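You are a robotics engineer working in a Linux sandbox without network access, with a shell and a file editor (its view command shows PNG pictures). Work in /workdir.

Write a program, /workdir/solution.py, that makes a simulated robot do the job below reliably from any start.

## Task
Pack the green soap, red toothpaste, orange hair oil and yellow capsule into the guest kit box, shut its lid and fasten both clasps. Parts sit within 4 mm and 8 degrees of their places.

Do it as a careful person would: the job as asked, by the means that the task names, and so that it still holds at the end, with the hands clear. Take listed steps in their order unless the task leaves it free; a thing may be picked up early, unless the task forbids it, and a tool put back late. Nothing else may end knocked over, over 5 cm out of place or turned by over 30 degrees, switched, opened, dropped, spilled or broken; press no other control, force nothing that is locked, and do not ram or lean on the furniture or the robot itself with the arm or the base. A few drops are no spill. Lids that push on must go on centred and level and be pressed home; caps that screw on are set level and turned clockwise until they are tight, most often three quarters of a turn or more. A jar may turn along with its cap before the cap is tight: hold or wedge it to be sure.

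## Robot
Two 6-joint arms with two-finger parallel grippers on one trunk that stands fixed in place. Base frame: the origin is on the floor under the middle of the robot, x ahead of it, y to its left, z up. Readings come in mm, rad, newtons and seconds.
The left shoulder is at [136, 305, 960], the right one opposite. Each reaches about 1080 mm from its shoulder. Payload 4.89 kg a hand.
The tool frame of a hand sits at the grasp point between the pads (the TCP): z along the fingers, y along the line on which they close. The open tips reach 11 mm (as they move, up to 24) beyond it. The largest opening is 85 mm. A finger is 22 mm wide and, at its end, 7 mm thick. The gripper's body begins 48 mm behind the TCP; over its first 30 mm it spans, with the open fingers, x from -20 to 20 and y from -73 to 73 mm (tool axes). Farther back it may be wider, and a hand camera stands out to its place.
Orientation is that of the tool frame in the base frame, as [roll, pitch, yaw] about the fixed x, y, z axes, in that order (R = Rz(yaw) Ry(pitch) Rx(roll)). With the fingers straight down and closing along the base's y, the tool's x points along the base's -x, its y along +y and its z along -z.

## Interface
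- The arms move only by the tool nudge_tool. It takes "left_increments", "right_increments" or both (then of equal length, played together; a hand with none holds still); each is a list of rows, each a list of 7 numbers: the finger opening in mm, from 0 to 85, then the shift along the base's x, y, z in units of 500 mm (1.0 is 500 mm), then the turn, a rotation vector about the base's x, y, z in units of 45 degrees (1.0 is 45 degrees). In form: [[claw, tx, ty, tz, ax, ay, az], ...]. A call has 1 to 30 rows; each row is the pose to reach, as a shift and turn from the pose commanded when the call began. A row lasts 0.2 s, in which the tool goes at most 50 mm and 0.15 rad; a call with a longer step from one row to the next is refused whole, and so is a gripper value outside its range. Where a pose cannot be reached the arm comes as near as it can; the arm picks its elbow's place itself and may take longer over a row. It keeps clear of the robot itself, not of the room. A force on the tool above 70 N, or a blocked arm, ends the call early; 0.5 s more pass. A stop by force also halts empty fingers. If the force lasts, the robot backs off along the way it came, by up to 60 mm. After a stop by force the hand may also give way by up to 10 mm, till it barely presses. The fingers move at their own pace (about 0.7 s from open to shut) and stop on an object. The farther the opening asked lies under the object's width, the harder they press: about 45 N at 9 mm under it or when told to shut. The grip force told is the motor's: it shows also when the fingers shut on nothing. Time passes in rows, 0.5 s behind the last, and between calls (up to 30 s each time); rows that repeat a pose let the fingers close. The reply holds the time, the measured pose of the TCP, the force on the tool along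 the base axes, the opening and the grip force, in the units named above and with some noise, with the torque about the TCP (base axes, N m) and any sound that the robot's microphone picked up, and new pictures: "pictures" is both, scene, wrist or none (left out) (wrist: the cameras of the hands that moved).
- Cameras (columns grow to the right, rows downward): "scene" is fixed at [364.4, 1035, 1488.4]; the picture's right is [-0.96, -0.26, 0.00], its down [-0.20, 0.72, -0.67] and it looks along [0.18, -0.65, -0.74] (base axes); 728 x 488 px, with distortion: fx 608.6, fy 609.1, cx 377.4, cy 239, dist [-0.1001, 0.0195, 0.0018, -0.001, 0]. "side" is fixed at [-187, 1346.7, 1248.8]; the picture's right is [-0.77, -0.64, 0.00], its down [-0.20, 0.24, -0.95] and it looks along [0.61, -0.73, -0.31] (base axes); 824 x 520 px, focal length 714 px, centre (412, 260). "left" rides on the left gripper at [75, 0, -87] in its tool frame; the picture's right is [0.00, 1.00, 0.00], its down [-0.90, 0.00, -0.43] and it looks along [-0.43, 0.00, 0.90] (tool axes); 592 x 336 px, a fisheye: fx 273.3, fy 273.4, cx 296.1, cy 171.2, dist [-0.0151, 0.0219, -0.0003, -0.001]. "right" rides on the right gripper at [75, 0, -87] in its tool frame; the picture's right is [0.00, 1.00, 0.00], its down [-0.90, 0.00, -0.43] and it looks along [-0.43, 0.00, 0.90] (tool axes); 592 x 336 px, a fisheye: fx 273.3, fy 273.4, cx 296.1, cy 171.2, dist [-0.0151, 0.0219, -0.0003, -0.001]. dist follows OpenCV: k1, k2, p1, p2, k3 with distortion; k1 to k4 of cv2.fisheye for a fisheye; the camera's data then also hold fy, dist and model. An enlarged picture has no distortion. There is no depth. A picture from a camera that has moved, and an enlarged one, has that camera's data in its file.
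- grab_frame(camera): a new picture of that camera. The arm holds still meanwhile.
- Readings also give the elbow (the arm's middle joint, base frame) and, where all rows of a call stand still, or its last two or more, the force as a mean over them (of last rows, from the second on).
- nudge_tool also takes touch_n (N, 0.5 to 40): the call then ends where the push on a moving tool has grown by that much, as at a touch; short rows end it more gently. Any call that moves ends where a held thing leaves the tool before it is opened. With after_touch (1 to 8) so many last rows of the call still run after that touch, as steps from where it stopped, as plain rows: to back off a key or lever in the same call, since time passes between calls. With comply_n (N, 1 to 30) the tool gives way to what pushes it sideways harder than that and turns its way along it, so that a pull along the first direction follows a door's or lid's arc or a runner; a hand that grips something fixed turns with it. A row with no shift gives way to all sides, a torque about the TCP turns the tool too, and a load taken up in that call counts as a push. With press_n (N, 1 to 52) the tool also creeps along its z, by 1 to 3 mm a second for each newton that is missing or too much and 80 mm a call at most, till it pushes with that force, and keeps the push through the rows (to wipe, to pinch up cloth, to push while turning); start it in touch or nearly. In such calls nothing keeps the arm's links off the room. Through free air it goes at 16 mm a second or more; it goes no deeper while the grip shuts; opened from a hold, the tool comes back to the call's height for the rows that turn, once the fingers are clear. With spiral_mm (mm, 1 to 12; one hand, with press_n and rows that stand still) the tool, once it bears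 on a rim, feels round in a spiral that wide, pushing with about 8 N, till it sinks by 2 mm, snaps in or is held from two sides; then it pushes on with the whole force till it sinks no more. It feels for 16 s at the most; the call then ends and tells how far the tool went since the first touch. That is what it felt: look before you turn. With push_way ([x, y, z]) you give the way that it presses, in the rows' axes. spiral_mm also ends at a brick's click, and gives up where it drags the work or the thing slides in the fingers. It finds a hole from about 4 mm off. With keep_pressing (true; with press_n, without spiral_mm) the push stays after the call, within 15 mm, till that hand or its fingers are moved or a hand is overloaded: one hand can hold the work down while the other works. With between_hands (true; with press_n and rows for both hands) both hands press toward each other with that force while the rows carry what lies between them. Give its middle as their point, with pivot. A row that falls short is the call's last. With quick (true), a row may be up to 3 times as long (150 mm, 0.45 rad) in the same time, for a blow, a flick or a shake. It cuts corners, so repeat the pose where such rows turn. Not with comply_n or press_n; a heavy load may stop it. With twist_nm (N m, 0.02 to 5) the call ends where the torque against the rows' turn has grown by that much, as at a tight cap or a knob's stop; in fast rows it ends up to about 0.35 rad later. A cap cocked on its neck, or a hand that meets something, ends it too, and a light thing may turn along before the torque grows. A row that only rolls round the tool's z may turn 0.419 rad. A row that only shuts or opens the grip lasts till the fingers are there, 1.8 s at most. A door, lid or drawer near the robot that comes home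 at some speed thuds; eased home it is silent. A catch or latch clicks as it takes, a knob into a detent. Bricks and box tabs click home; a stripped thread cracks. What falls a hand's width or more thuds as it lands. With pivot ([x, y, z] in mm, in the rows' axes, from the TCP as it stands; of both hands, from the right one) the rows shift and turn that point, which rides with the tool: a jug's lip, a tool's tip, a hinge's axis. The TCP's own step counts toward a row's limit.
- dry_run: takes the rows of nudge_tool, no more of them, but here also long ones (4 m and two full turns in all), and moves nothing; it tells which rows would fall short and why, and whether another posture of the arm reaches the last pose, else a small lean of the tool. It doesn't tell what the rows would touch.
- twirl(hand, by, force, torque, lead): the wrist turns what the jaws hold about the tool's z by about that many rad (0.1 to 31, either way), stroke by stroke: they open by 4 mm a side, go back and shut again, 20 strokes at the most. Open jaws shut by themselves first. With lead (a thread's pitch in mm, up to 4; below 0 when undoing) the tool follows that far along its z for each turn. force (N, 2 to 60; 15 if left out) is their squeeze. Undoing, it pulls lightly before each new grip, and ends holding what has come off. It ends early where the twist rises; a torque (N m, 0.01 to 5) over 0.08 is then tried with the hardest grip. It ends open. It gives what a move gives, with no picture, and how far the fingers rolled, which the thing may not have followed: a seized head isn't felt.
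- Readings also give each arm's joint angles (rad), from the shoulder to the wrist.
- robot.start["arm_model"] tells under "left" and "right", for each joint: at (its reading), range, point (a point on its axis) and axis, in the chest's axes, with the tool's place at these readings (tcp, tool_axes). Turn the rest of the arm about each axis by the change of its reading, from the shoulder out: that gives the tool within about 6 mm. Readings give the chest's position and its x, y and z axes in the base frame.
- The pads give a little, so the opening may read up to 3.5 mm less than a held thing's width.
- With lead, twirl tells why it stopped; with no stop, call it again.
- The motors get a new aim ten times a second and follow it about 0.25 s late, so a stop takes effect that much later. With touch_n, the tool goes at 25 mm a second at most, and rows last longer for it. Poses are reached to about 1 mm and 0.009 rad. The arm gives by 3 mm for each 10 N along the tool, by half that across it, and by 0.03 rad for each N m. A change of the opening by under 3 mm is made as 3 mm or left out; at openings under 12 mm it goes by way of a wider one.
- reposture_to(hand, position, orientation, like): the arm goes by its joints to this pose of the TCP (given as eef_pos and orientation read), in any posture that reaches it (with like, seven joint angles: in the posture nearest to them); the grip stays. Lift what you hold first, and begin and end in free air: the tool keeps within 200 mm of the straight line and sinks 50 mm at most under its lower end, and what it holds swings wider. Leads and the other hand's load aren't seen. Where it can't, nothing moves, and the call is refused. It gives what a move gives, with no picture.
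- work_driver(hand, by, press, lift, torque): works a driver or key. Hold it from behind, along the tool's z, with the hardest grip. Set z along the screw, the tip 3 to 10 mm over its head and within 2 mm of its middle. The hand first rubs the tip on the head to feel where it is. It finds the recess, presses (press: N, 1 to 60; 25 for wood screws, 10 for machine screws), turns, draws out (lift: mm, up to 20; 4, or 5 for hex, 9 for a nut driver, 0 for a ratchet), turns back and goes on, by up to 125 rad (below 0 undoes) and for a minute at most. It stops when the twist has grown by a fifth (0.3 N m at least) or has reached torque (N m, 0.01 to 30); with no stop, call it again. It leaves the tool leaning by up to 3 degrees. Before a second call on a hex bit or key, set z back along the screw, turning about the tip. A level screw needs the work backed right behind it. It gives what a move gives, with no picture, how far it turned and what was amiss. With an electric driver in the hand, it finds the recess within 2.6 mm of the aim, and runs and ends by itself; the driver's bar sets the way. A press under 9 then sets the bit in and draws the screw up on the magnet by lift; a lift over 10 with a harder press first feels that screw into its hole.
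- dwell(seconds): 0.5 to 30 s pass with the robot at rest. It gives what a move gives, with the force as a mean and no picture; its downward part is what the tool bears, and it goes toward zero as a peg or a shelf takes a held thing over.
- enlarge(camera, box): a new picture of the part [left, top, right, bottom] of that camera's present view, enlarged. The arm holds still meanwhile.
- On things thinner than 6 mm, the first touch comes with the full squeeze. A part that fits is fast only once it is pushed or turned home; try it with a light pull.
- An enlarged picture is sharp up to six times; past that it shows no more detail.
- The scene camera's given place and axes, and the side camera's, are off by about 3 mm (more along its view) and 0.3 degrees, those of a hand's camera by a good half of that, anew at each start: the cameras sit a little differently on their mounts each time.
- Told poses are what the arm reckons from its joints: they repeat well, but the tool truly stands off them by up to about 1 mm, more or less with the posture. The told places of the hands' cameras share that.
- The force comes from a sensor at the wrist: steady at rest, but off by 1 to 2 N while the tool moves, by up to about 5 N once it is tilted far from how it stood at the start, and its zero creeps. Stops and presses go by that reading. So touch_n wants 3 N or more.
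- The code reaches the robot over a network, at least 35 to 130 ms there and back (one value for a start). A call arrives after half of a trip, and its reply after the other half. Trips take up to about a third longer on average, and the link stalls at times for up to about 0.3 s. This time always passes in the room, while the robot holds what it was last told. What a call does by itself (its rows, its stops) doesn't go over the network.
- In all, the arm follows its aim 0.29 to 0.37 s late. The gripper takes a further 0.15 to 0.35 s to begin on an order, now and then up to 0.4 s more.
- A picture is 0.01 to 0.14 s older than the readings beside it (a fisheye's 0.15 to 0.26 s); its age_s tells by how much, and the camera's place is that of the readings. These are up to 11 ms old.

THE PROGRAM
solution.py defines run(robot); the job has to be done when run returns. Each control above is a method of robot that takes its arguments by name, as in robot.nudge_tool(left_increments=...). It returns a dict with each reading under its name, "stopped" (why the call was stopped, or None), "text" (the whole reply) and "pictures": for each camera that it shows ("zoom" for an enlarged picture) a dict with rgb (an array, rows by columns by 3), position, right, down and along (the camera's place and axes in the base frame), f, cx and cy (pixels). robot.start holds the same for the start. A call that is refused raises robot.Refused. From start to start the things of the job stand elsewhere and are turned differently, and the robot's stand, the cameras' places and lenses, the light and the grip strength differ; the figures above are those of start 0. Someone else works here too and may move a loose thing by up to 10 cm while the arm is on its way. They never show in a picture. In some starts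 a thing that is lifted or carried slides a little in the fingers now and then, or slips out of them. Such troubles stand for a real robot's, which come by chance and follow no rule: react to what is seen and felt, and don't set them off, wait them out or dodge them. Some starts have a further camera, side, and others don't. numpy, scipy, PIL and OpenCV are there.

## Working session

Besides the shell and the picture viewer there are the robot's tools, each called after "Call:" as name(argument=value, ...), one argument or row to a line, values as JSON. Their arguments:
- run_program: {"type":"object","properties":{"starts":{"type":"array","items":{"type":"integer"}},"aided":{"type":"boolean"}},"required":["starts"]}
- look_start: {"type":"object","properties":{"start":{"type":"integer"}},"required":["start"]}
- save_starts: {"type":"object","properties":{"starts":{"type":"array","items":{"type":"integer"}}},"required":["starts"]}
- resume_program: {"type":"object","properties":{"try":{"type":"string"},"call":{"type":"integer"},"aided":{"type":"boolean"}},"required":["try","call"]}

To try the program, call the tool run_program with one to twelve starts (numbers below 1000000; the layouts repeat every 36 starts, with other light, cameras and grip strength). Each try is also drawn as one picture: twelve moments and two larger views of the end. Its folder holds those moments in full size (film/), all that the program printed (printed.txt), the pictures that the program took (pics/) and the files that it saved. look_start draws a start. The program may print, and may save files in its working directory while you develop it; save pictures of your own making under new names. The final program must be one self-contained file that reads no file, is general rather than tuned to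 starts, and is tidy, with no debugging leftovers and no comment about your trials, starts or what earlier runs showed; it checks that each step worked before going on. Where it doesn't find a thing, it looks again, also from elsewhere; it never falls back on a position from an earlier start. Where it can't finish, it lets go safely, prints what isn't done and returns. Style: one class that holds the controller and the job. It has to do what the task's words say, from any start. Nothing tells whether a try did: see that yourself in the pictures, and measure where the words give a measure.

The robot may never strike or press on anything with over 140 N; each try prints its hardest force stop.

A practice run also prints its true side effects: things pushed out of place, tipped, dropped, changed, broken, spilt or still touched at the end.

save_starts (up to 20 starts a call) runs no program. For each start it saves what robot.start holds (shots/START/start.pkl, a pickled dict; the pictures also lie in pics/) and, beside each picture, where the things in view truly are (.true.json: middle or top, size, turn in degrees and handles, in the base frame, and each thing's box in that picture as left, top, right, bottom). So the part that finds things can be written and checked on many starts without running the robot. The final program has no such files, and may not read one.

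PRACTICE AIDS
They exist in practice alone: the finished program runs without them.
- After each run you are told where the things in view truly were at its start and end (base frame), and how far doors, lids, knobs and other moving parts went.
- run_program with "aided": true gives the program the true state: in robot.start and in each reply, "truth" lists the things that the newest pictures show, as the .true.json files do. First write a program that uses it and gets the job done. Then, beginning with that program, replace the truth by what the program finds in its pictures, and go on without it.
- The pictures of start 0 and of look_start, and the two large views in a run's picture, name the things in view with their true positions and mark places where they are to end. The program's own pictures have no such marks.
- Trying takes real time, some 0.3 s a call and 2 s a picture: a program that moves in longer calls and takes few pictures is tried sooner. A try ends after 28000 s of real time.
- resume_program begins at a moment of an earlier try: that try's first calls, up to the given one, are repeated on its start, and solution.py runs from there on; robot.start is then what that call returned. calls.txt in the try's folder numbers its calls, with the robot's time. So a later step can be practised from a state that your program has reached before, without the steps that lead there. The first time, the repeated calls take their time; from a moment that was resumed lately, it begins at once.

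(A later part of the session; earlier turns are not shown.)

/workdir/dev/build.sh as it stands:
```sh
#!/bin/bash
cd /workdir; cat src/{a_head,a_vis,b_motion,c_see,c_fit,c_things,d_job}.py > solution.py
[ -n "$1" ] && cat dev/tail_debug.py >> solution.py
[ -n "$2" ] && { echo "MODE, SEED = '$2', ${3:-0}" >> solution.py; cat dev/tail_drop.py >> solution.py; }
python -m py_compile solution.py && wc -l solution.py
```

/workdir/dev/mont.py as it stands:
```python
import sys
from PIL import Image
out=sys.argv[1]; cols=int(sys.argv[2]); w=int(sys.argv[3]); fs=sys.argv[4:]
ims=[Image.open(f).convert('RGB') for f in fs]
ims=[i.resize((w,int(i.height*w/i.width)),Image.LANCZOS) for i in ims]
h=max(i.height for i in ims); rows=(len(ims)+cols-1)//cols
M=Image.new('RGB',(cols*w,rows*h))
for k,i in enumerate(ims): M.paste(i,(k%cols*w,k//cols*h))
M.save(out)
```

```bash
cd /workdir && for f in b_motion c_see c_things; do echo >> src/$f.py; done; dev/build.sh && python dev/lint.py; python - <<'E'
import random
random.seed(20270103)
print([random.randrange(1000,27000)*36+l for l in [19,21,22,23,24,25,26,27,28,29,30,31]])
E
grep -n "open(\|import os\|truth\|pickle\|imwrite\|\.save" solution.py; cp -r src /tmp/src_028
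```

```text
1587 solution.py
unused __init__
undefined attrs set() uncalled {'run', '__init__'}
[906103, 960321, 446602, 252599, 719592, 342421, 214838, 686871, 472780, 491933, 830802, 123295]
```

Call:
run_program(
  starts=[906103,960321,446602,252599,719592,342421,214838,686871,472780,491933,830802,123295],
)

```text
start 906103: the program ran to its end; ended at 349 s after 166 calls; force stops 0; side effects: none; picture: runs/028_start906103/film.png
truly, at the start (base frame, mm): guest kit box middle [523.0, 77.0, 756.0], turned -97.0 degrees; red toothpaste carton middle [707.0, 247.0, 749.0], turned -118.0 degrees; green wrapped soap middle [845.0, 271.0, 748.0], turned 62.0 degrees; yellow coffee capsule middle [705.0, 89.0, 753.0], turned 127.0 degrees; orange hair oil bottle middle [474.0, -85.0, 748.0], turned 115.0 degrees; leaflet middle [866.0, -81.0, 873.0], turned -135.0 degrees; guest box lid middle [525.0, 76.0, 780.0], turned to -0.0 degrees (shut 0.0, open 170.0); right clasp middle [462.0, 42.0, 780.0], turned to 95.0 degrees (shut 0.0, open 95.0); left clasp middle [471.0, 125.0, 780.0], turned to 95.0 degrees (shut 0.0, open 95.0)
truly, at the end (base frame, mm): guest kit box middle [529.0, 76.0, 756.0], turned -95.0 degrees; red toothpaste carton middle [500.0, 86.0, 753.0], turned -95.0 degrees; green wrapped soap middle [536.0, 101.0, 752.0], turned 86.0 degrees; yellow coffee capsule middle [545.0, 29.0, 757.0], turned 82.0 degrees; orange hair oil bottle middle [527.0, 93.0, 768.0], turned -95.0 degrees
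truly, parts that move: guest box lid turns from 0 (shut) to 170 (open) degrees: -0 at the start, -0 to 124.9 on the way, -0 at the end; right clasp turns from 0 (shut) to 95 (open) degrees: 95 at the start, -0 to 95 on the way, -0 at the end; left clasp turns from 0 (shut) to 95 (open) degrees: 95 at the start, -0 to 95 on the way, -0 at the end
The guest kit is packed and fastened.

start 960321: the program ran to its end; ended at 379 s after 181 calls; force stops 0; side effects: none; picture: runs/028_start960321/film.png
truly, at the start (base frame, mm): guest kit box middle [711.0, 60.0, 756.0], turned 28.0 degrees; red toothpaste carton middle [1017.0, 271.0, 749.0], turned -123.0 degrees; green wrapped soap middle [827.0, 337.0, 748.0], turned 105.0 degrees; yellow coffee capsule middle [682.0, 228.0, 753.0], turned -68.0 degrees; orange hair oil bottle middle [628.0, -75.0, 748.0], turned -98.0 degrees; guest box lid middle [711.0, 62.0, 780.0], turned to -0.0 degrees (shut 0.0, open 170.0); leaflet middle [933.0, -16.0, 873.0], turned -134.0 degrees
truly, at the end (base frame, mm): guest kit box middle [713.0, 60.0, 756.0], turned 28.0 degrees; red toothpaste carton middle [720.0, 30.0, 753.0], turned -152.0 degrees; green wrapped soap middle [689.0, 53.0, 752.0], turned 29.0 degrees; yellow coffee capsule middle [743.0, 97.0, 757.0], turned -170.0 degrees; orange hair oil bottle middle [699.0, 49.0, 768.0], turned 28.0 degrees
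truly, parts that move: guest box lid turns from 0 (shut) to 170 (open) degrees: -0 at the start, -0 to 125.3 on the way, -0 at the end; right clasp turns from 0 (shut) to 95 (open) degrees: 95 at the start, -0 to 95 on the way, -0 at the end; left clasp turns from 0 (shut) to 95 (open) degrees: 95 at the start, -0 to 95 on the way, -0 at the end
The guest kit is packed and fastened.

start 446602: the program ran to its end; ended at 351 s after 177 calls; force stops 0; side effects: none; picture: runs/028_start446602/film.png
truly, at the start (base frame, mm): guest kit box middle [710.0, -38.0, 756.0], turned -13.0 degrees; red toothpaste carton middle [923.0, 159.0, 749.0], turned -51.0 degrees; green wrapped soap middle [856.0, 52.0, 748.0], turned -149.0 degrees; yellow coffee capsule middle [601.0, -137.0, 753.0], turned -73.0 degrees; orange hair oil bottle middle [802.0, 140.0, 748.0], turned -176.0 degrees; guest box lid middle [710.0, -37.0, 780.0], turned to -0.0 degrees (shut 0.0, open 170.0); leaflet middle [876.0, -155.0, 873.0], turned -135.0 degrees
truly, at the end (base frame, mm): guest kit box middle [711.0, -41.0, 756.0], turned -12.0 degrees; red toothpaste carton middle [698.0, -69.0, 753.0], turned -12.0 degrees; green wrapped soap middle [687.0, -30.0, 752.0], turned 168.0 degrees; yellow coffee capsule middle [758.0, -32.0, 757.0], turned -33.0 degrees; orange hair oil bottle middle [693.0, -40.0, 768.0], turned -12.0 degrees
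truly, parts that move: guest box lid turns from 0 (shut) to 170 (open) degrees: -0 at the start, -0 to 124 on the way, -0 at the end; right clasp turns from 0 (shut) to 95 (open) degrees: 95 at the start, -0 to 95 on the way, -0 at the end; left clasp turns from 0 (shut) to 95 (open) degrees: 95 at the start, -0 to 95 on the way, -0 at the end
The guest kit is packed and fastened.

start 252599: the program ran to its end; ended at 311 s after 165 calls; force stops 0; side effects: none; picture: runs/028_start252599/film.png
truly, at the start (base frame, mm): guest kit box middle [605.0, 12.0, 756.0], turned -27.0 degrees; red toothpaste carton middle [736.0, 88.0, 749.0], turned -135.0 degrees; green wrapped soap middle [915.0, 255.0, 748.0], turned 128.0 degrees; yellow coffee capsule middle [664.0, -124.0, 753.0], turned -110.0 degrees; orange hair oil bottle middle [468.0, -83.0, 748.0], turned 175.0 degrees; guest box lid middle [606.0, 13.0, 780.0], turned to -0.0 degrees (shut 0.0, open 170.0); leaflet middle [804.0, -193.0, 873.0], turned -136.0 degrees
truly, at the end (base frame, mm): guest kit box middle [608.0, 15.0, 756.0], turned -27.0 degrees; red toothpaste carton middle [586.0, -8.0, 753.0], turned 153.0 degrees; green wrapped soap middle [588.0, 30.0, 752.0], turned 153.0 degrees; yellow coffee capsule middle [656.0, 11.0, 757.0], turned -86.0 degrees; orange hair oil bottle middle [591.0, 20.0, 768.0], turned -27.0 degrees
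truly, parts that move: guest box lid turns from 0 (shut) to 170 (open) degrees: -0 at the start, -0 to 124.8 on the way, -0 at the end; left clasp turns from 0 (shut) to 95 (open) degrees: 95 at the start, -0 to 95 on the way, -0 at the end; right clasp turns from 0 (shut) to 95 (open) degrees: 95 at the start, -0 to 95 on the way, -0 at the end
The guest kit is packed and fastened.

start 719592: the program ran to its end; ended at 328 s after 172 calls; force stops 0; side effects: none; picture: runs/028_start719592/film.png
truly, at the start (base frame, mm): guest kit box middle [636.0, 32.0, 756.0], turned -115.0 degrees; red toothpaste carton middle [774.0, 214.0, 749.0], turned 79.0 degrees; green wrapped soap middle [970.0, 135.0, 748.0], turned -81.0 degrees; yellow coffee capsule middle [647.0, -145.0, 753.0], turned -162.0 degrees; orange hair oil bottle middle [736.0, -67.0, 748.0], turned 21.0 degrees; left clasp middle [603.0, 94.0, 780.0], turned to 95.0 degrees (shut 0.0, open 95.0); leaflet middle [876.0, -154.0, 873.0], turned -135.0 degrees; guest box lid middle [638.0, 31.0, 780.0], turned to -0.0 degrees (shut 0.0, open 170.0); right clasp middle [567.0, 18.0, 780.0], turned to 95.0 degrees (shut 0.0, open 95.0)
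truly, at the end (base frame, mm): guest kit box middle [636.0, 32.0, 756.0], turned -114.0 degrees; red toothpaste carton middle [612.0, 51.0, 753.0], turned 66.0 degrees; green wrapped soap middle [650.0, 53.0, 752.0], turned -114.0 degrees; yellow coffee capsule middle [634.0, -17.0, 757.0], turned 135.0 degrees; orange hair oil bottle middle [640.0, 49.0, 768.0], turned -114.0 degrees
truly, parts that move: left clasp turns from 0 (shut) to 95 (open) degrees: 95 at the start, -0 to 95 on the way, -0 at the end; guest box lid turns from 0 (shut) to 170 (open) degrees: -0 at the start, -0 to 124.5 on the way, -0 at the end; right clasp turns from 0 (shut) to 95 (open) degrees: 95 at the start, -0 to 95 on the way, -0 at the end
The guest kit is packed and fastened.

start 342421: the program ran to its end; ended at 298 s after 157 calls; force stops 0; side effects: none; picture: runs/028_start342421/film.png
truly, at the start (base frame, mm): guest kit box middle [667.0, 1.0, 756.0], turned -12.0 degrees; red toothpaste carton middle [826.0, 257.0, 749.0], turned 108.0 degrees; green wrapped soap middle [675.0, 219.0, 748.0], turned -89.0 degrees; yellow coffee capsule middle [515.0, -93.0, 753.0], turned 101.0 degrees; orange hair oil bottle middle [492.0, 66.0, 748.0], turned -103.0 degrees; leaflet middle [821.0, -137.0, 873.0], turned -135.0 degrees; guest box lid middle [668.0, 3.0, 780.0], turned to -0.0 degrees (shut 0.0, open 170.0)
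truly, at the end (base frame, mm): guest kit box middle [671.0, 1.0, 756.0], turned -11.0 degrees; red toothpaste carton middle [658.0, -27.0, 753.0], turned 170.0 degrees; green wrapped soap middle [647.0, 10.0, 752.0], turned -10.0 degrees; yellow coffee capsule middle [719.0, 11.0, 757.0], turned 145.0 degrees; orange hair oil bottle middle [653.0, 1.0, 768.0], turned -11.0 degrees
truly, parts that move: guest box lid turns from 0 (shut) to 170 (open) degrees: -0 at the start, -0 to 124.5 on the way, -0 at the end; right clasp turns from 0 (shut) to 95 (open) degrees: 95 at the start, -0 to 95 on the way, -0 at the end; left clasp turns from 0 (shut) to 95 (open) degrees: 95 at the start, -0 to 95 on the way, -0 at the end
The guest kit is packed and fastened.

start 214838: the program ran to its end; ended at 329 s after 164 calls; force stops 0; side effects: none; picture: runs/028_start214838/film.png
truly, at the start (base frame, mm): guest kit box middle [586.0, 150.0, 756.0], turned 98.0 degrees; red toothpaste carton middle [826.0, 193.0, 749.0], turned 57.0 degrees; green wrapped soap middle [798.0, 300.0, 748.0], turned 96.0 degrees; yellow coffee capsule middle [695.0, 57.0, 753.0], turned -87.0 degrees; orange hair oil bottle middle [508.0, -20.0, 748.0], turned 34.0 degrees; guest box lid middle [584.0, 150.0, 780.0], turned to -0.0 degrees (shut 0.0, open 170.0); leaflet middle [780.0, -105.0, 873.0], turned -133.0 degrees
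truly, at the end (base frame, mm): guest kit box middle [588.0, 151.0, 756.0], turned 98.0 degrees; red toothpaste carton middle [619.0, 148.0, 753.0], turned 98.0 degrees; green wrapped soap middle [586.0, 126.0, 752.0], turned 98.0 degrees; yellow coffee capsule middle [564.0, 193.0, 757.0], turned -111.0 degrees; orange hair oil bottle middle [593.0, 134.0, 768.0], turned 98.0 degrees
truly, parts that move: guest box lid turns from 0 (shut) to 170 (open) degrees: -0 at the start, -0 to 125.3 on the way, -0 at the end; left clasp turns from 0 (shut) to 95 (open) degrees: 95 at the start, -0 to 95 on the way, -0 at the end; right clasp turns from 0 (shut) to 95 (open) degrees: 95 at the start, -0 to 95 on the way, -0 at the end
The guest kit is packed and fastened.

start 686871: the program ran to its end; ended at 278 s after 151 calls; force stops 0; side effects: none; picture: runs/028_start686871/film.png
truly, at the start (base frame, mm): guest kit box middle [586.0, 12.0, 756.0], turned -7.0 degrees; red toothpaste carton middle [828.0, 177.0, 749.0], turned 4.0 degrees; green wrapped soap middle [729.0, 279.0, 748.0], turned -89.0 degrees; yellow coffee capsule middle [659.0, 133.0, 753.0], turned -155.0 degrees; orange hair oil bottle middle [603.0, 223.0, 748.0], turned -151.0 degrees; right clasp middle [620.0, -50.0, 780.0], turned to 95.0 degrees (shut 0.0, open 95.0); guest box lid middle [586.0, 13.0, 780.0], turned to -0.0 degrees (shut 0.0, open 170.0); leaflet middle [841.0, -49.0, 873.0], turned -135.0 degrees
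truly, at the end (base frame, mm): guest kit box middle [586.0, 12.0, 756.0], turned -7.0 degrees; red toothpaste carton middle [828.0, 177.0, 749.0], turned 4.0 degrees; green wrapped soap middle [729.0, 279.0, 748.0], turned -89.0 degrees; yellow coffee capsule middle [659.0, 133.0, 753.0], turned -155.0 degrees; orange hair oil bottle middle [603.0, 223.0, 748.0], turned -151.0 degrees
truly, parts that move: right clasp turns from 0 (shut) to 95 (open) degrees: 95 at the start, 95 to 95 on the way, 95 at the end; guest box lid turns from 0 (shut) to 170 (open) degrees: -0 at the start, -0 to -0 on the way, -0 at the end; left clasp turns from 0 (shut) to 95 (open) degrees: 95 at the start, 95 to 95 on the way, 95 at the end
open_lid: the views of the box do not agree
open_lid: the views of the box do not agree
open_lid: the views of the box do not agree
open_lid: the views of the box do not agree
open_lid: the views of the box do not agree
open_lid: the views of the box do not agree
open_lid: the views of the box do not agree
open_lid: the views of the box do not agree
open_lid: the views of the box do not agree
open_lid: the views of the box do not agree
Stopped: open_lid failed 10 times.
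Not done: packing the capsule, packing the soap, packing the toothpaste, packing the hair oil, shutting the lid, fastening the clasps.

start 472780: the program ran to its end; ended at 318 s after 165 calls; force stops 0; side effects: none; picture: runs/028_start472780/film.png
truly, at the start (base frame, mm): guest kit box middle [686.0, 78.0, 756.0], turned 44.0 degrees; red toothpaste carton middle [834.0, 236.0, 749.0], turned -80.0 degrees; green wrapped soap middle [699.0, 276.0, 748.0], turned 166.0 degrees; yellow coffee capsule middle [716.0, -26.0, 753.0], turned -129.0 degrees; orange hair oil bottle middle [577.0, -15.0, 748.0], turned 80.0 degrees; leaflet middle [831.0, -129.0, 873.0], turned -135.0 degrees; guest box lid middle [684.0, 79.0, 780.0], turned to -0.0 degrees (shut 0.0, open 170.0)
truly, at the end (base frame, mm): guest kit box middle [683.0, 79.0, 756.0], turned 43.0 degrees; red toothpaste carton middle [698.0, 52.0, 753.0], turned -137.0 degrees; green wrapped soap middle [661.0, 66.0, 752.0], turned -137.0 degrees; yellow coffee capsule middle [702.0, 124.0, 757.0], turned -33.0 degrees; orange hair oil bottle middle [672.0, 65.0, 768.0], turned 42.0 degrees
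truly, parts that move: guest box lid turns from 0 (shut) to 170 (open) degrees: -0 at the start, -0 to 125.9 on the way, -0 at the end; right clasp turns from 0 (shut) to 95 (open) degrees: 95 at the start, -0 to 95 on the way, -0 at the end; left clasp turns from 0 (shut) to 95 (open) degrees: 95 at the start, -0 to 95 on the way, -0 at the end
The guest kit is packed and fastened.

start 491933: the program ran to its end; ended at 327 s after 157 calls; force stops 0; side effects: none; picture: runs/028_start491933/film.png
truly, at the start (base frame, mm): guest kit box middle [727.0, 82.0, 756.0], turned 114.0 degrees; red toothpaste carton middle [598.0, 208.0, 749.0], turned -151.0 degrees; green wrapped soap middle [856.0, 172.0, 748.0], turned 166.0 degrees; yellow coffee capsule middle [504.0, -64.0, 753.0], turned 58.0 degrees; orange hair oil bottle middle [531.0, 97.0, 748.0], turned -64.0 degrees; guest box lid middle [725.0, 81.0, 780.0], turned to -0.0 degrees (shut 0.0, open 170.0); leaflet middle [904.0, -37.0, 873.0], turned -138.0 degrees
truly, at the end (base frame, mm): guest kit box middle [724.0, 80.0, 756.0], turned 112.0 degrees; red toothpaste carton middle [754.0, 83.0, 753.0], turned 113.0 degrees; green wrapped soap middle [729.0, 55.0, 752.0], turned 112.0 degrees; yellow coffee capsule middle [689.0, 114.0, 757.0], turned 45.0 degrees; orange hair oil bottle middle [733.0, 65.0, 768.0], turned 112.0 degrees
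truly, parts that move: guest box lid turns from 0 (shut) to 170 (open) degrees: -0 at the start, -0 to 123.9 on the way, -0 at the end; right clasp turns from 0 (shut) to 95 (open) degrees: 95 at the start, -0 to 95 on the way, -0 at the end; left clasp turns from 0 (shut) to 95 (open) degrees: 95 at the start, -0 to 95 on the way, -0 at the end
The guest kit is packed and fastened.

start 830802: the program ran to its end; ended at 315 s after 166 calls; force stops 0; side effects: none; picture: runs/028_start830802/film.png
truly, at the start (base frame, mm): guest kit box middle [678.0, 72.0, 756.0], turned -67.0 degrees; red toothpaste carton middle [794.0, 264.0, 749.0], turned 15.0 degrees; green wrapped soap middle [828.0, 106.0, 748.0], turned 103.0 degrees; yellow coffee capsule middle [571.0, -134.0, 753.0], turned 47.0 degrees; orange hair oil bottle middle [459.0, -39.0, 748.0], turned -132.0 degrees; right clasp middle [642.0, 11.0, 780.0], turned to 95.0 degrees (shut 0.0, open 95.0); guest box lid middle [680.0, 73.0, 780.0], turned to -0.0 degrees (shut 0.0, open 170.0); left clasp middle [609.0, 88.0, 780.0], turned to 95.0 degrees (shut 0.0, open 95.0); leaflet middle [847.0, -121.0, 873.0], turned -138.0 degrees
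truly, at the end (base frame, mm): guest kit box middle [678.0, 73.0, 756.0], turned -66.0 degrees; red toothpaste carton middle [648.0, 68.0, 753.0], turned -66.0 degrees; green wrapped soap middle [672.0, 98.0, 752.0], turned 114.0 degrees; yellow coffee capsule middle [714.0, 40.0, 757.0], turned 36.0 degrees; orange hair oil bottle middle [668.0, 88.0, 768.0], turned -65.0 degrees
truly, parts that move: right clasp turns from 0 (shut) to 95 (open) degrees: 95 at the start, -0 to 95 on the way, -0 at the end; guest box lid turns from 0 (shut) to 170 (open) degrees: -0 at the start, -0 to 125.3 on the way, -0 at the end; left clasp turns from 0 (shut) to 95 (open) degrees: 95 at the start, -0 to 95 on the way, -0 at the end
The guest kit is packed and fastened.

start 123295: the program ran to its end; ended at 334 s after 177 calls; force stops 0; side effects: none; picture: runs/028_start123295/film.png
truly, at the start (base frame, mm): guest kit box middle [450.0, -596.0, 756.0], turned -165.0 degrees; red toothpaste carton middle [639.0, -449.0, 749.0], turned 158.0 degrees; green wrapped soap middle [683.0, -545.0, 748.0], turned -84.0 degrees; yellow coffee capsule middle [333.0, -474.0, 753.0], turned 80.0 degrees; orange hair oil bottle middle [495.0, -410.0, 748.0], turned -142.0 degrees; right clasp middle [395.0, -552.0, 780.0], turned to 95.0 degrees (shut 0.0, open 95.0); guest box lid middle [451.0, -597.0, 780.0], turned to -0.0 degrees (shut 0.0, open 170.0); leaflet middle [510.0, -779.0, 873.0], turned 180.0 degrees
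truly, at the end (base frame, mm): guest kit box middle [458.0, -584.0, 756.0], turned -166.0 degrees; red toothpaste carton middle [458.0, -553.0, 753.0], turned -166.0 degrees; green wrapped soap middle [484.0, -582.0, 752.0], turned -166.0 degrees; yellow coffee capsule middle [419.0, -611.0, 757.0], turned 142.0 degrees; orange hair oil bottle middle [474.0, -576.0, 768.0], turned -166.0 degrees; right clasp middle [405.0, -547.0, 766.0], turned to -0.0 degrees (shut 0.0, open 95.0); left clasp middle [487.0, -527.0, 766.0], turned to -0.0 degrees (shut 0.0, open 95.0); guest box lid middle [458.0, -586.0, 780.0], turned to -0.0 degrees (shut 0.0, open 170.0); ink pad middle [500.0, 580.0, 748.0], turned -90.0 degrees
truly, parts that move: right clasp turns from 0 (shut) to 95 (open) degrees: 95 at the start, -0 to 95 on the way, -0 at the end; guest box lid turns from 0 (shut) to 170 (open) degrees: -0 at the start, -0 to 124.2 on the way, -0 at the end; left clasp turns from 0 (shut) to 95 (open) degrees: 95 at the start, -0 to 95 on the way, -0 at the end
The guest kit is packed and fastened.
```

View /workdir/runs/028_start686871/film.png

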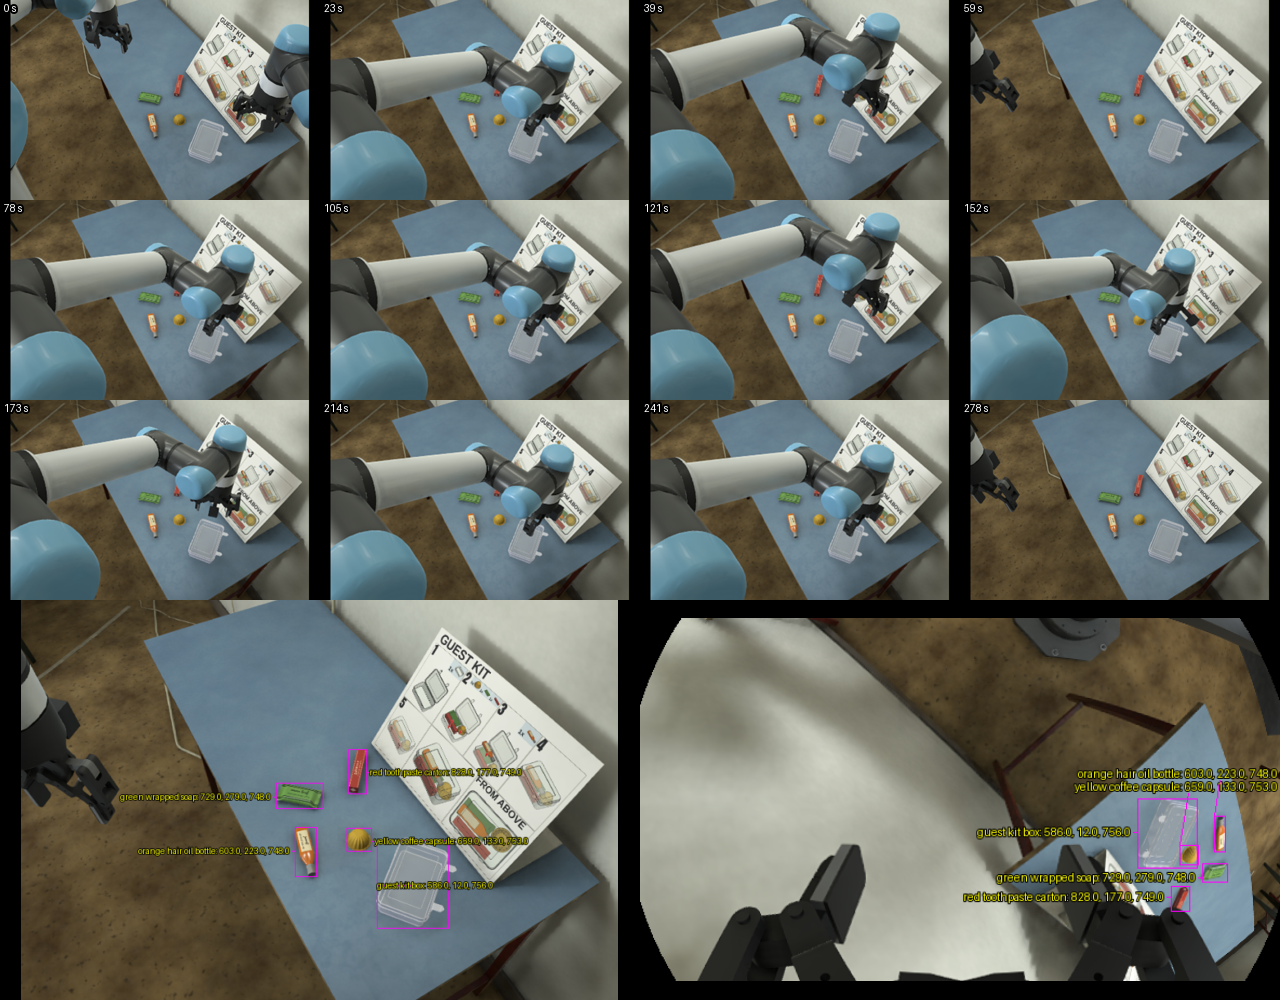

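```bash
cd /workdir && ls runs/028_start686871 runs/028_start686871/pics | head -40; head -30 runs/028_start686871/calls.txt | cut -c1-200; ls dev; cat dev/tail_debug.py
```

```text
runs/028_start686871:
calls.txt
film
film.png
pics
printed.txt
solution.py

runs/028_start686871/pics:
000_left.json
000_left.png
000_right.json
000_right.png
000_scene.json
000_scene.png
000_side.json
000_side.png
004_zoom.json
004_zoom.png
005_zoom.json
005_zoom.png
008_zoom.json
008_zoom.png
009_zoom.json
009_zoom.png
011_zoom.json
011_zoom.png
012_zoom.json
012_zoom.png
015_zoom.json
015_zoom.png
016_zoom.json
016_zoom.png
021_zoom.json
021_zoom.png
023_zoom.json
023_zoom.png
026_zoom.json
026_zoom.png
027_zoom.json
1 3.5 s nudge_tool
2 6.3 s nudge_tool
3 6.3 s enlarge
4 6.7 s enlarge
5 12.0 s nudge_tool
6 12.1 s enlarge
7 12.3 s enlarge
8 16.6 s nudge_tool
9 16.6 s enlarge
10 16.9 s enlarge
11 23.1 s nudge_tool
12 23.2 s enlarge
13 23.4 s enlarge
14 25.3 s nudge_tool
15 26.4 s nudge_tool
16 31.8 s nudge_tool
17 31.9 s enlarge
18 36.7 s nudge_tool
19 36.8 s enlarge
20 39.3 s nudge_tool
21 39.3 s enlarge
22 39.6 s enlarge
23 44.0 s nudge_tool
24 44.1 s enlarge
25 44.3 s enlarge
26 50.8 s nudge_tool
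27 50.8 s enlarge
28 51.0 s enlarge
29 52.9 s nudge_tool
30 54.1 s nudge_tool
a.png
b.png
br.sh
build.sh
cal.pkl
cam.py
col.py
data.py
e1.py
e2.py
e3.py
e4.py
e5.py
e6.py
e7.py
ed.py
f2.py
f3.py
fake.py
fin.py
g1.py
g2.py
g3.py
geo.py
lay.png
leaf.py
leaf2.py
lg.sh
lib.py
lint.py
list.py
list.txt
m0.png
m1.png
m2.png
mont.py
odd.sh
ov.py
plot.py
resume.py
rig.py
sh.py
t1.py
t10.py
t11.py
t12.py
t13.py
t14.py
t15.py
t16.py
t17.py
t18.py
t2.py
t3.py
t4.py
t5.py
t6.py
t7.py
t8.py
t9.py
tail_debug.py
tail_drop.py
tail_truth.py
z.sh


import pickle as _p, sys as _s, copy as _c, traceback as _tb
np.set_printoptions(precision=1, suppress=True, linewidth=200)
_f = {}
_N = dict(zip(ITEMS, ('yellow coffee capsule', 'green wrapped soap', 'red toothpaste carton', 'orange hair oil bottle')))
_T = {}
def log(*a):
    if 'l' not in _f: _f['l'] = open('log.txt', 'w', buffering=1)
    print(*a, file=_f['l'])
def _tbox(): b = _T['guest kit box']; return on_table(*b['centre'][:2], b['yaw']) @ shift(y=1.5)
def _e(A, B, per=360): D = inv(B) @ A; return np.r_[D[:2, 3], wrap(yaw_of(D), per)]
def _titem(k): t = _T[_N[k]]; return shift(z=t['foot_top_z'][0] - 740) @ on_table(*t['centre'][:2], t['yaw'])
def _state(self):
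    o = f'box {self.box[:2, 3]} {yaw_of(self.box):.0f} lid {self.lid}'
    if 'guest kit box' in _T: o += f" (E{_e(self.box, _tbox())} lid {_T.get('guest box lid', {}).get('now')})"
    for k in self.items:
        if self.in_box(k) and self.lid > 100 and (k == _f.get('last') or not self.in_place(k, 2)):
            e, t = self.error(k); o += f' {k[0]}{np.r_[e, t]}'
            if _N[k] in _T and 'guest kit box' in _T: o += f"(T{(inv(_tbox()) @ _titem(k))[:3, 3] - ITEMS[k].place} tilt {_T[_N[k]].get('tilt')})"
    return o
class _Robot:
    def __init__(s, r): s.r = r; _T.update({t['name']: t for t in r.start.get('truth') or []})
    def __getattr__(s, n): return getattr(s.r, n)
    def enlarge(s, **k):
        r = s.r.enlarge(**k); _T.update({t['name']: t for t in r.get('truth') or []}); return r
def _wrap(name):
    fn = getattr(GuestKitPacker, name)
    def w(self, *a, **k):
        if name == 'look':
            if 'm' not in _f: _f['m'] = open('meta.pkl', 'wb', buffering=0); _f['n'] = -1
            _f['n'] += 1
            st = _c.deepcopy({n: v for n, v in vars(self).items() if n not in ('robot', 'cameras', 'readings')})
            st['readings'] = {n: v for n, v in self.readings.items() if n not in ('pictures', 'truth')}
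        elif name not in _QUIET: log(name, *[x for x in a if isinstance(x, (str, float, int, list))], self.hand[0], 't', round(self.readings['time']))
        if name in ('pack', 'adjust'): _f['last'] = a[0]
        try: r = fn(self, *a, **k)
        except RuntimeError as e:
            if not hasattr(e, 'seen'): log('  !!', name, str(e)[:120], '#', _f.get('n')); e.seen = 1
            raise
        n = _f.get('n')
        if name == 'look': _p.dump(dict(tag=_s._getframe(1).f_code.co_name, camera=a[0], state=st, truth=dict(_T)), _f['m'])
        if name == 'choose_station' and norm((r - self.box)[:2, 3]): log('  station', self.packer, (r - self.box)[:2, 3])
        if name == 'inspect_box': log(f'  #{n}', _state(self))
        if name in ('see_box', 'locate_box', 'examine_item') and not r or name == 'see_item' and r > 15: log(f'  #{n}', name, 'FALSE')
        if name == 'fit_item' and _s._getframe(1).f_code.co_name == 'examine_item':
            t = _T.get(_N[a[1]]); c = apply(r.pose, (0, 0, ITEMS[a[1]].size[2] / 2))
            log(f'  #{n} examine', round(r.share, 2), apply(inv(self.box), c), round(yaw_of(inv(self.box) @ r.pose)), 'tilt', round(tilt_of(r.pose)), *(['T', apply(inv(self.box), t['centre']), round(wrap(t['yaw'] - yaw_of(self.box))), t.get('tilt')] if t and not k else []))
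        if name == 'clasp_contrast' and _s._getframe(1).f_code.co_name == 'inspect_clasp': log(f'  #{n} clasps', (r[CLASPS.index(_s._getframe(1).f_locals['clasp'])] * 100).round(), [_T.get(c, {}).get('now') for c in ('right clasp', 'left clasp')])
        if name == 'fit' and _s._getframe(1).f_code.co_name == 'see_load' and (norm(r.state) > 3.5 or r.share < .6): log(f'  #{n} load', r.state, round(r.share, 2), *([(inv(self.tool() @ self.held.pose) @ _titem(self.held.name))[:3, 3], _T[_N[self.held.name]].get('tilt')] if _T else []))
        if name in ('survey', 'calibrate') and self.leaflet is not None:
            log(f'  #{n}', name, 'leaflet', self.leaflet[:2, 3].round(), round(yaw_of(self.leaflet)), *([_e(self.leaflet, on_table(*_T['leaflet']['centre'][:2], _T['leaflet']['yaw']) @ shift(y=-103))] if 'leaflet' in _T else []))
        if name == 'follow':
            x = [l[:90] for l in self.readings['text'].split('\n') if l.startswith(('heard', 'stopped'))]
            e = between(self.tool(), a[0][-1])
            F = np.array(self.readings[self.hand + '_ft_force'])
            st = [f.name for f in _tb.extract_stack()[-6:]]
            usual = ('fasten' in st or 'drag' in st or 'put_aside' in st and norm(e[0]) < 2.5) and norm(F) < 20 and not any('thud' in l for l in x)
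            if 'fasten' in st and any('click' in l for l in x): log('     click', self.grip[self.hand], round(norm(F)))
            if not usual and (x or norm(e[0]) > 1.5 or norm(F) > 6): log('    ', self.readings['time'], 'err', e[0], 'F', F, 'w', self.width(), *x)
        return r
    w.__name__ = name
    setattr(GuestKitPacker, name, w)
_QUIET = 'follow look inspect_box see_item see_box locate_box clasp_contrast fit calibrate choose_station travel take fit_item examine_item'.split()
for _n in _QUIET + 'survey search_item relocate slide_box swing pack adjust fasten let_go put_aside review make_room slide_item'.split(): _wrap(_n)
def run(robot):
    _f.clear(); _T.clear()
    try: GuestKitPacker(_Robot(robot)).run()
    except Exception: log(_tb.format_exc()); raise
```

```bash
cd /workdir && python dev/mont.py dev/a.png 3 520 runs/028_start686871/pics/{008,011,015}_zoom.png; dev/build.sh debug; cat dev/t16.py dev/sh.py; cat dev/rig.py | head -60
```

```text
1656 solution.py
"box replay: t16.py RUNGLOB [jitter mm]"
from rig import *
J=float(sys.argv[2]) if sys.argv[2:] else 0; rng=np.random.default_rng(0); res={}; t0=time.time()
for tag in ('view_box','see_box'):
  for d in allmetas(tag,sys.argv[1]):
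    T=d['truth']; st=d['state']
    if not T or st['hand'] not in st['mount_error']: continue
    P,v=restore(d); tl=T['guest box lid']['now']; key=(tag,'held' if P.held else int(round(tl/62)))
    f=P.fit; R=[]; P.fit=lambda *a,**k:(R.append(f(*a,**k)),R[-1])[1]
    if tag=='view_box':
        P.set_box(P.box@shift(*rng.uniform(-J,J,2))@spin(z=rng.uniform(-J,J)/3)); ok=P.locate_box(v,28,9)
        if hasattr(P,'measure_lid'): P.measure_lid(v)
        e=np.r_[err(P.box,tbox(T)),P.lid-tl]
    else:
        g=P.fit_box; G=[]; P.fit_box=lambda *a,**k:(G.append(g(*a,**k)),G[-1])[1]
        P.set_box(P.box@shift(*rng.uniform(-J,J,2))@spin(z=rng.uniform(-J,J)/3)); P.see_load=lambda v:None; ok=P.see_box(); p=G[0] if not hasattr(G[0],'pose') else G[0].pose; e=np.r_[err(p,tbox(T)),0] if p is not None else np.zeros(4)
    sh=max(r.share for r in R); res.setdefault(key,[]).append(np.r_[e,sh,ok])
    if not ok or norm(e[:3])>2.5 or abs(e[3])>3: print(d['file'],key,ok,e,[round(float(r.share),2) for r in R])
for k,e in sorted(res.items(),key=str): e=np.array(e); print(k,len(e),'fail',(e[:,5]==0).sum(),'rms',np.sqrt((e[:,:4]**2).mean(0)).round(2).tolist(),'share',np.percentile(e[:,4],[0,10,50]).round(2).tolist())
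print(time.time()-t0)
"sh.py cols width run#k,k,k ... : pictures with the state that the program held before looking"
from rig import *
ims=[]; raw='-r' in sys.argv
for a in sys.argv[3:]:
    if a=='-r': continue
    run,ks=a.split('#'); M=metas(run)
    for k in ks.split(','):
        d=M[int(k)]; P,v=restore(d); im=d['pic']['rgb'].copy()
        if not raw:
            if P.box is not None:
                for l in BODY_LINES: dots(im,v,apply(P.box,outline(*l,8)[:,0]))
            for n,p in P.items.items():
                if P.held and P.held.name==n: p=P.tool()@P.held.pose
                l,b,h=ITEMS[n].size; dots(im,v,apply(p,outline(l/2,b/2,24 if n=='capsule' else 1,h/2,8)[:,0]),(0,255,255))
            if P.leaflet is not None: dots(im,v,apply(P.leaflet@spin(x=60)@shift(y=157),outline(210,150.5,1,0,12)[:,0]),(255,0,0))
        cv2.putText(im,f"{run[-9:]}#{k} {d['tag']}",(5,22),0,.7,(255,255,0),2); ims.append(im)
mont(ims,int(sys.argv[1]),int(sys.argv[2]))
import sys,time; sys.path.insert(0,'/workdir/dev')
from data import *
exec(''.join(open(f'/workdir/src/{n}.py').read() for n in 'a_head a_vis b_motion c_see c_fit c_things d_job'.split()))
np.set_printoptions(precision=1,suppress=True,linewidth=200)
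N=dict(zip(ITEMS,('yellow coffee capsule','green wrapped soap','red toothpaste carton','orange hair oil bottle')))
def new(start=None): return GuestKitPacker(Record(start=start or pickle.load(open('/workdir/shots/0/start.pkl','rb'))))
def mk(P,d): P.readings=d['readings']; return P.view_of(d['camera'],d['pic'])
def tbox(T): b=T['guest kit box']; return on_table(*b['centre'][:2],b['yaw'])@shift(y=1.5)
def titem(T,k): t=T[N[k]]; return shift(z=t['foot_top_z'][0]-740)@on_table(*t['centre'][:2],t['yaw'])
def tleaf(T): t=T['leaflet']; return on_table(*t['centre'][:2],t['yaw'])@shift(y=-103)
def err(A,B,per=360):
    if A is None: return None
    D=inv(B)@A; return np.r_[D[:2,3],wrap(yaw_of(D),per)]
PER={'capsule':1e-6,'soap':180,'toothpaste':180,'hair oil':360}
import copy
_P0=new()
def restore(d,with_leaflet=False):
    P=copy.copy(_P0); P.gains=dict.fromkeys(('scene','side','left','right'),(40,1)); vars(P).update(copy.deepcopy(d['state'])); d['pic']=p=pic(d)
    P.robot=Record(enlarge=lambda **k:{'pictures':{'zoom':p}})
    return P,P.look(d['camera'],None,with_leaflet or P.leaflet is None)
def dots(im,v,pts,c=(255,0,255)):
    for p in project(v,apply(inv(v.pose),pts)): cv2.circle(im,tuple(int(x) for x in np.clip(p,-99,9999).round()),1,c,-1)
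```

View /workdir/dev/a.png

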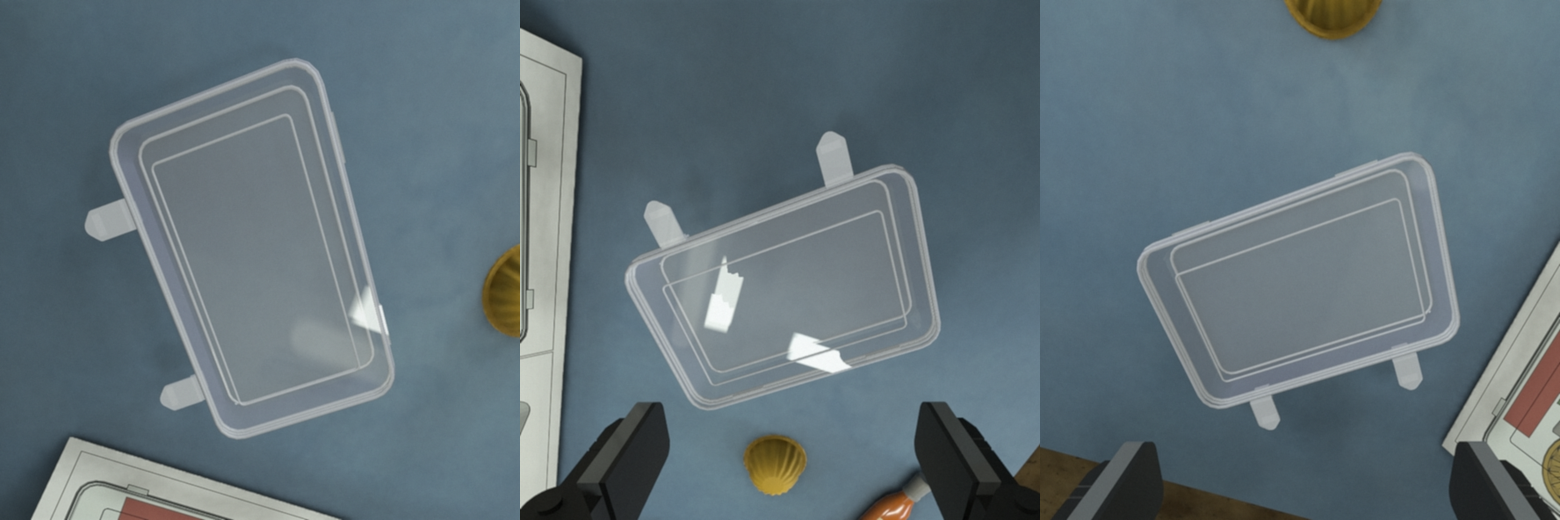

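Call:
run_program(
  starts=[686871],
  aided=true,
)

```text
start 686871: the program ran to its end; ended at 281 s after 151 calls; force stops 0; side effects: none; picture: runs/029_start686871/film.png
truly, at the start (base frame, mm): guest kit box middle [586.0, 12.0, 756.0], turned -7.0 degrees; red toothpaste carton middle [828.0, 177.0, 749.0], turned 4.0 degrees; green wrapped soap middle [729.0, 279.0, 748.0], turned -89.0 degrees; yellow coffee capsule middle [659.0, 133.0, 753.0], turned -155.0 degrees; orange hair oil bottle middle [603.0, 223.0, 748.0], turned -151.0 degrees; right clasp middle [620.0, -50.0, 780.0], turned to 95.0 degrees (shut 0.0, open 95.0); guest box lid middle [586.0, 13.0, 780.0], turned to -0.0 degrees (shut 0.0, open 170.0); leaflet middle [841.0, -49.0, 873.0], turned -135.0 degrees
truly, at the end (base frame, mm): guest kit box middle [586.0, 12.0, 756.0], turned -7.0 degrees; red toothpaste carton middle [828.0, 177.0, 749.0], turned 4.0 degrees; green wrapped soap middle [729.0, 279.0, 748.0], turned -89.0 degrees; yellow coffee capsule middle [659.0, 133.0, 753.0], turned -155.0 degrees; orange hair oil bottle middle [603.0, 223.0, 748.0], turned -151.0 degrees
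truly, parts that move: right clasp turns from 0 (shut) to 95 (open) degrees: 95 at the start, 95 to 95 on the way, 95 at the end; guest box lid turns from 0 (shut) to 170 (open) degrees: -0 at the start, -0 to -0 on the way, -0 at the end; left clasp turns from 0 (shut) to 95 (open) degrees: 95 at the start, 95 to 95 on the way, 95 at the end
open_lid: the views of the box do not agree
open_lid: the views of the box do not agree
open_lid: the views of the box do not agree
open_lid: the views of the box do not agree
open_lid: the views of the box do not agree
open_lid: the views of the box do not agree
open_lid: the views of the box do not agree
open_lid: the views of the box do not agree
open_lid: the views of the box do not agree
open_lid: the views of the box do not agree
Stopped: open_lid failed 10 times.
Not done: packing the capsule, packing the soap, packing the toothpaste, packing the hair oil, shutting the lid, fastening the clasps.
```

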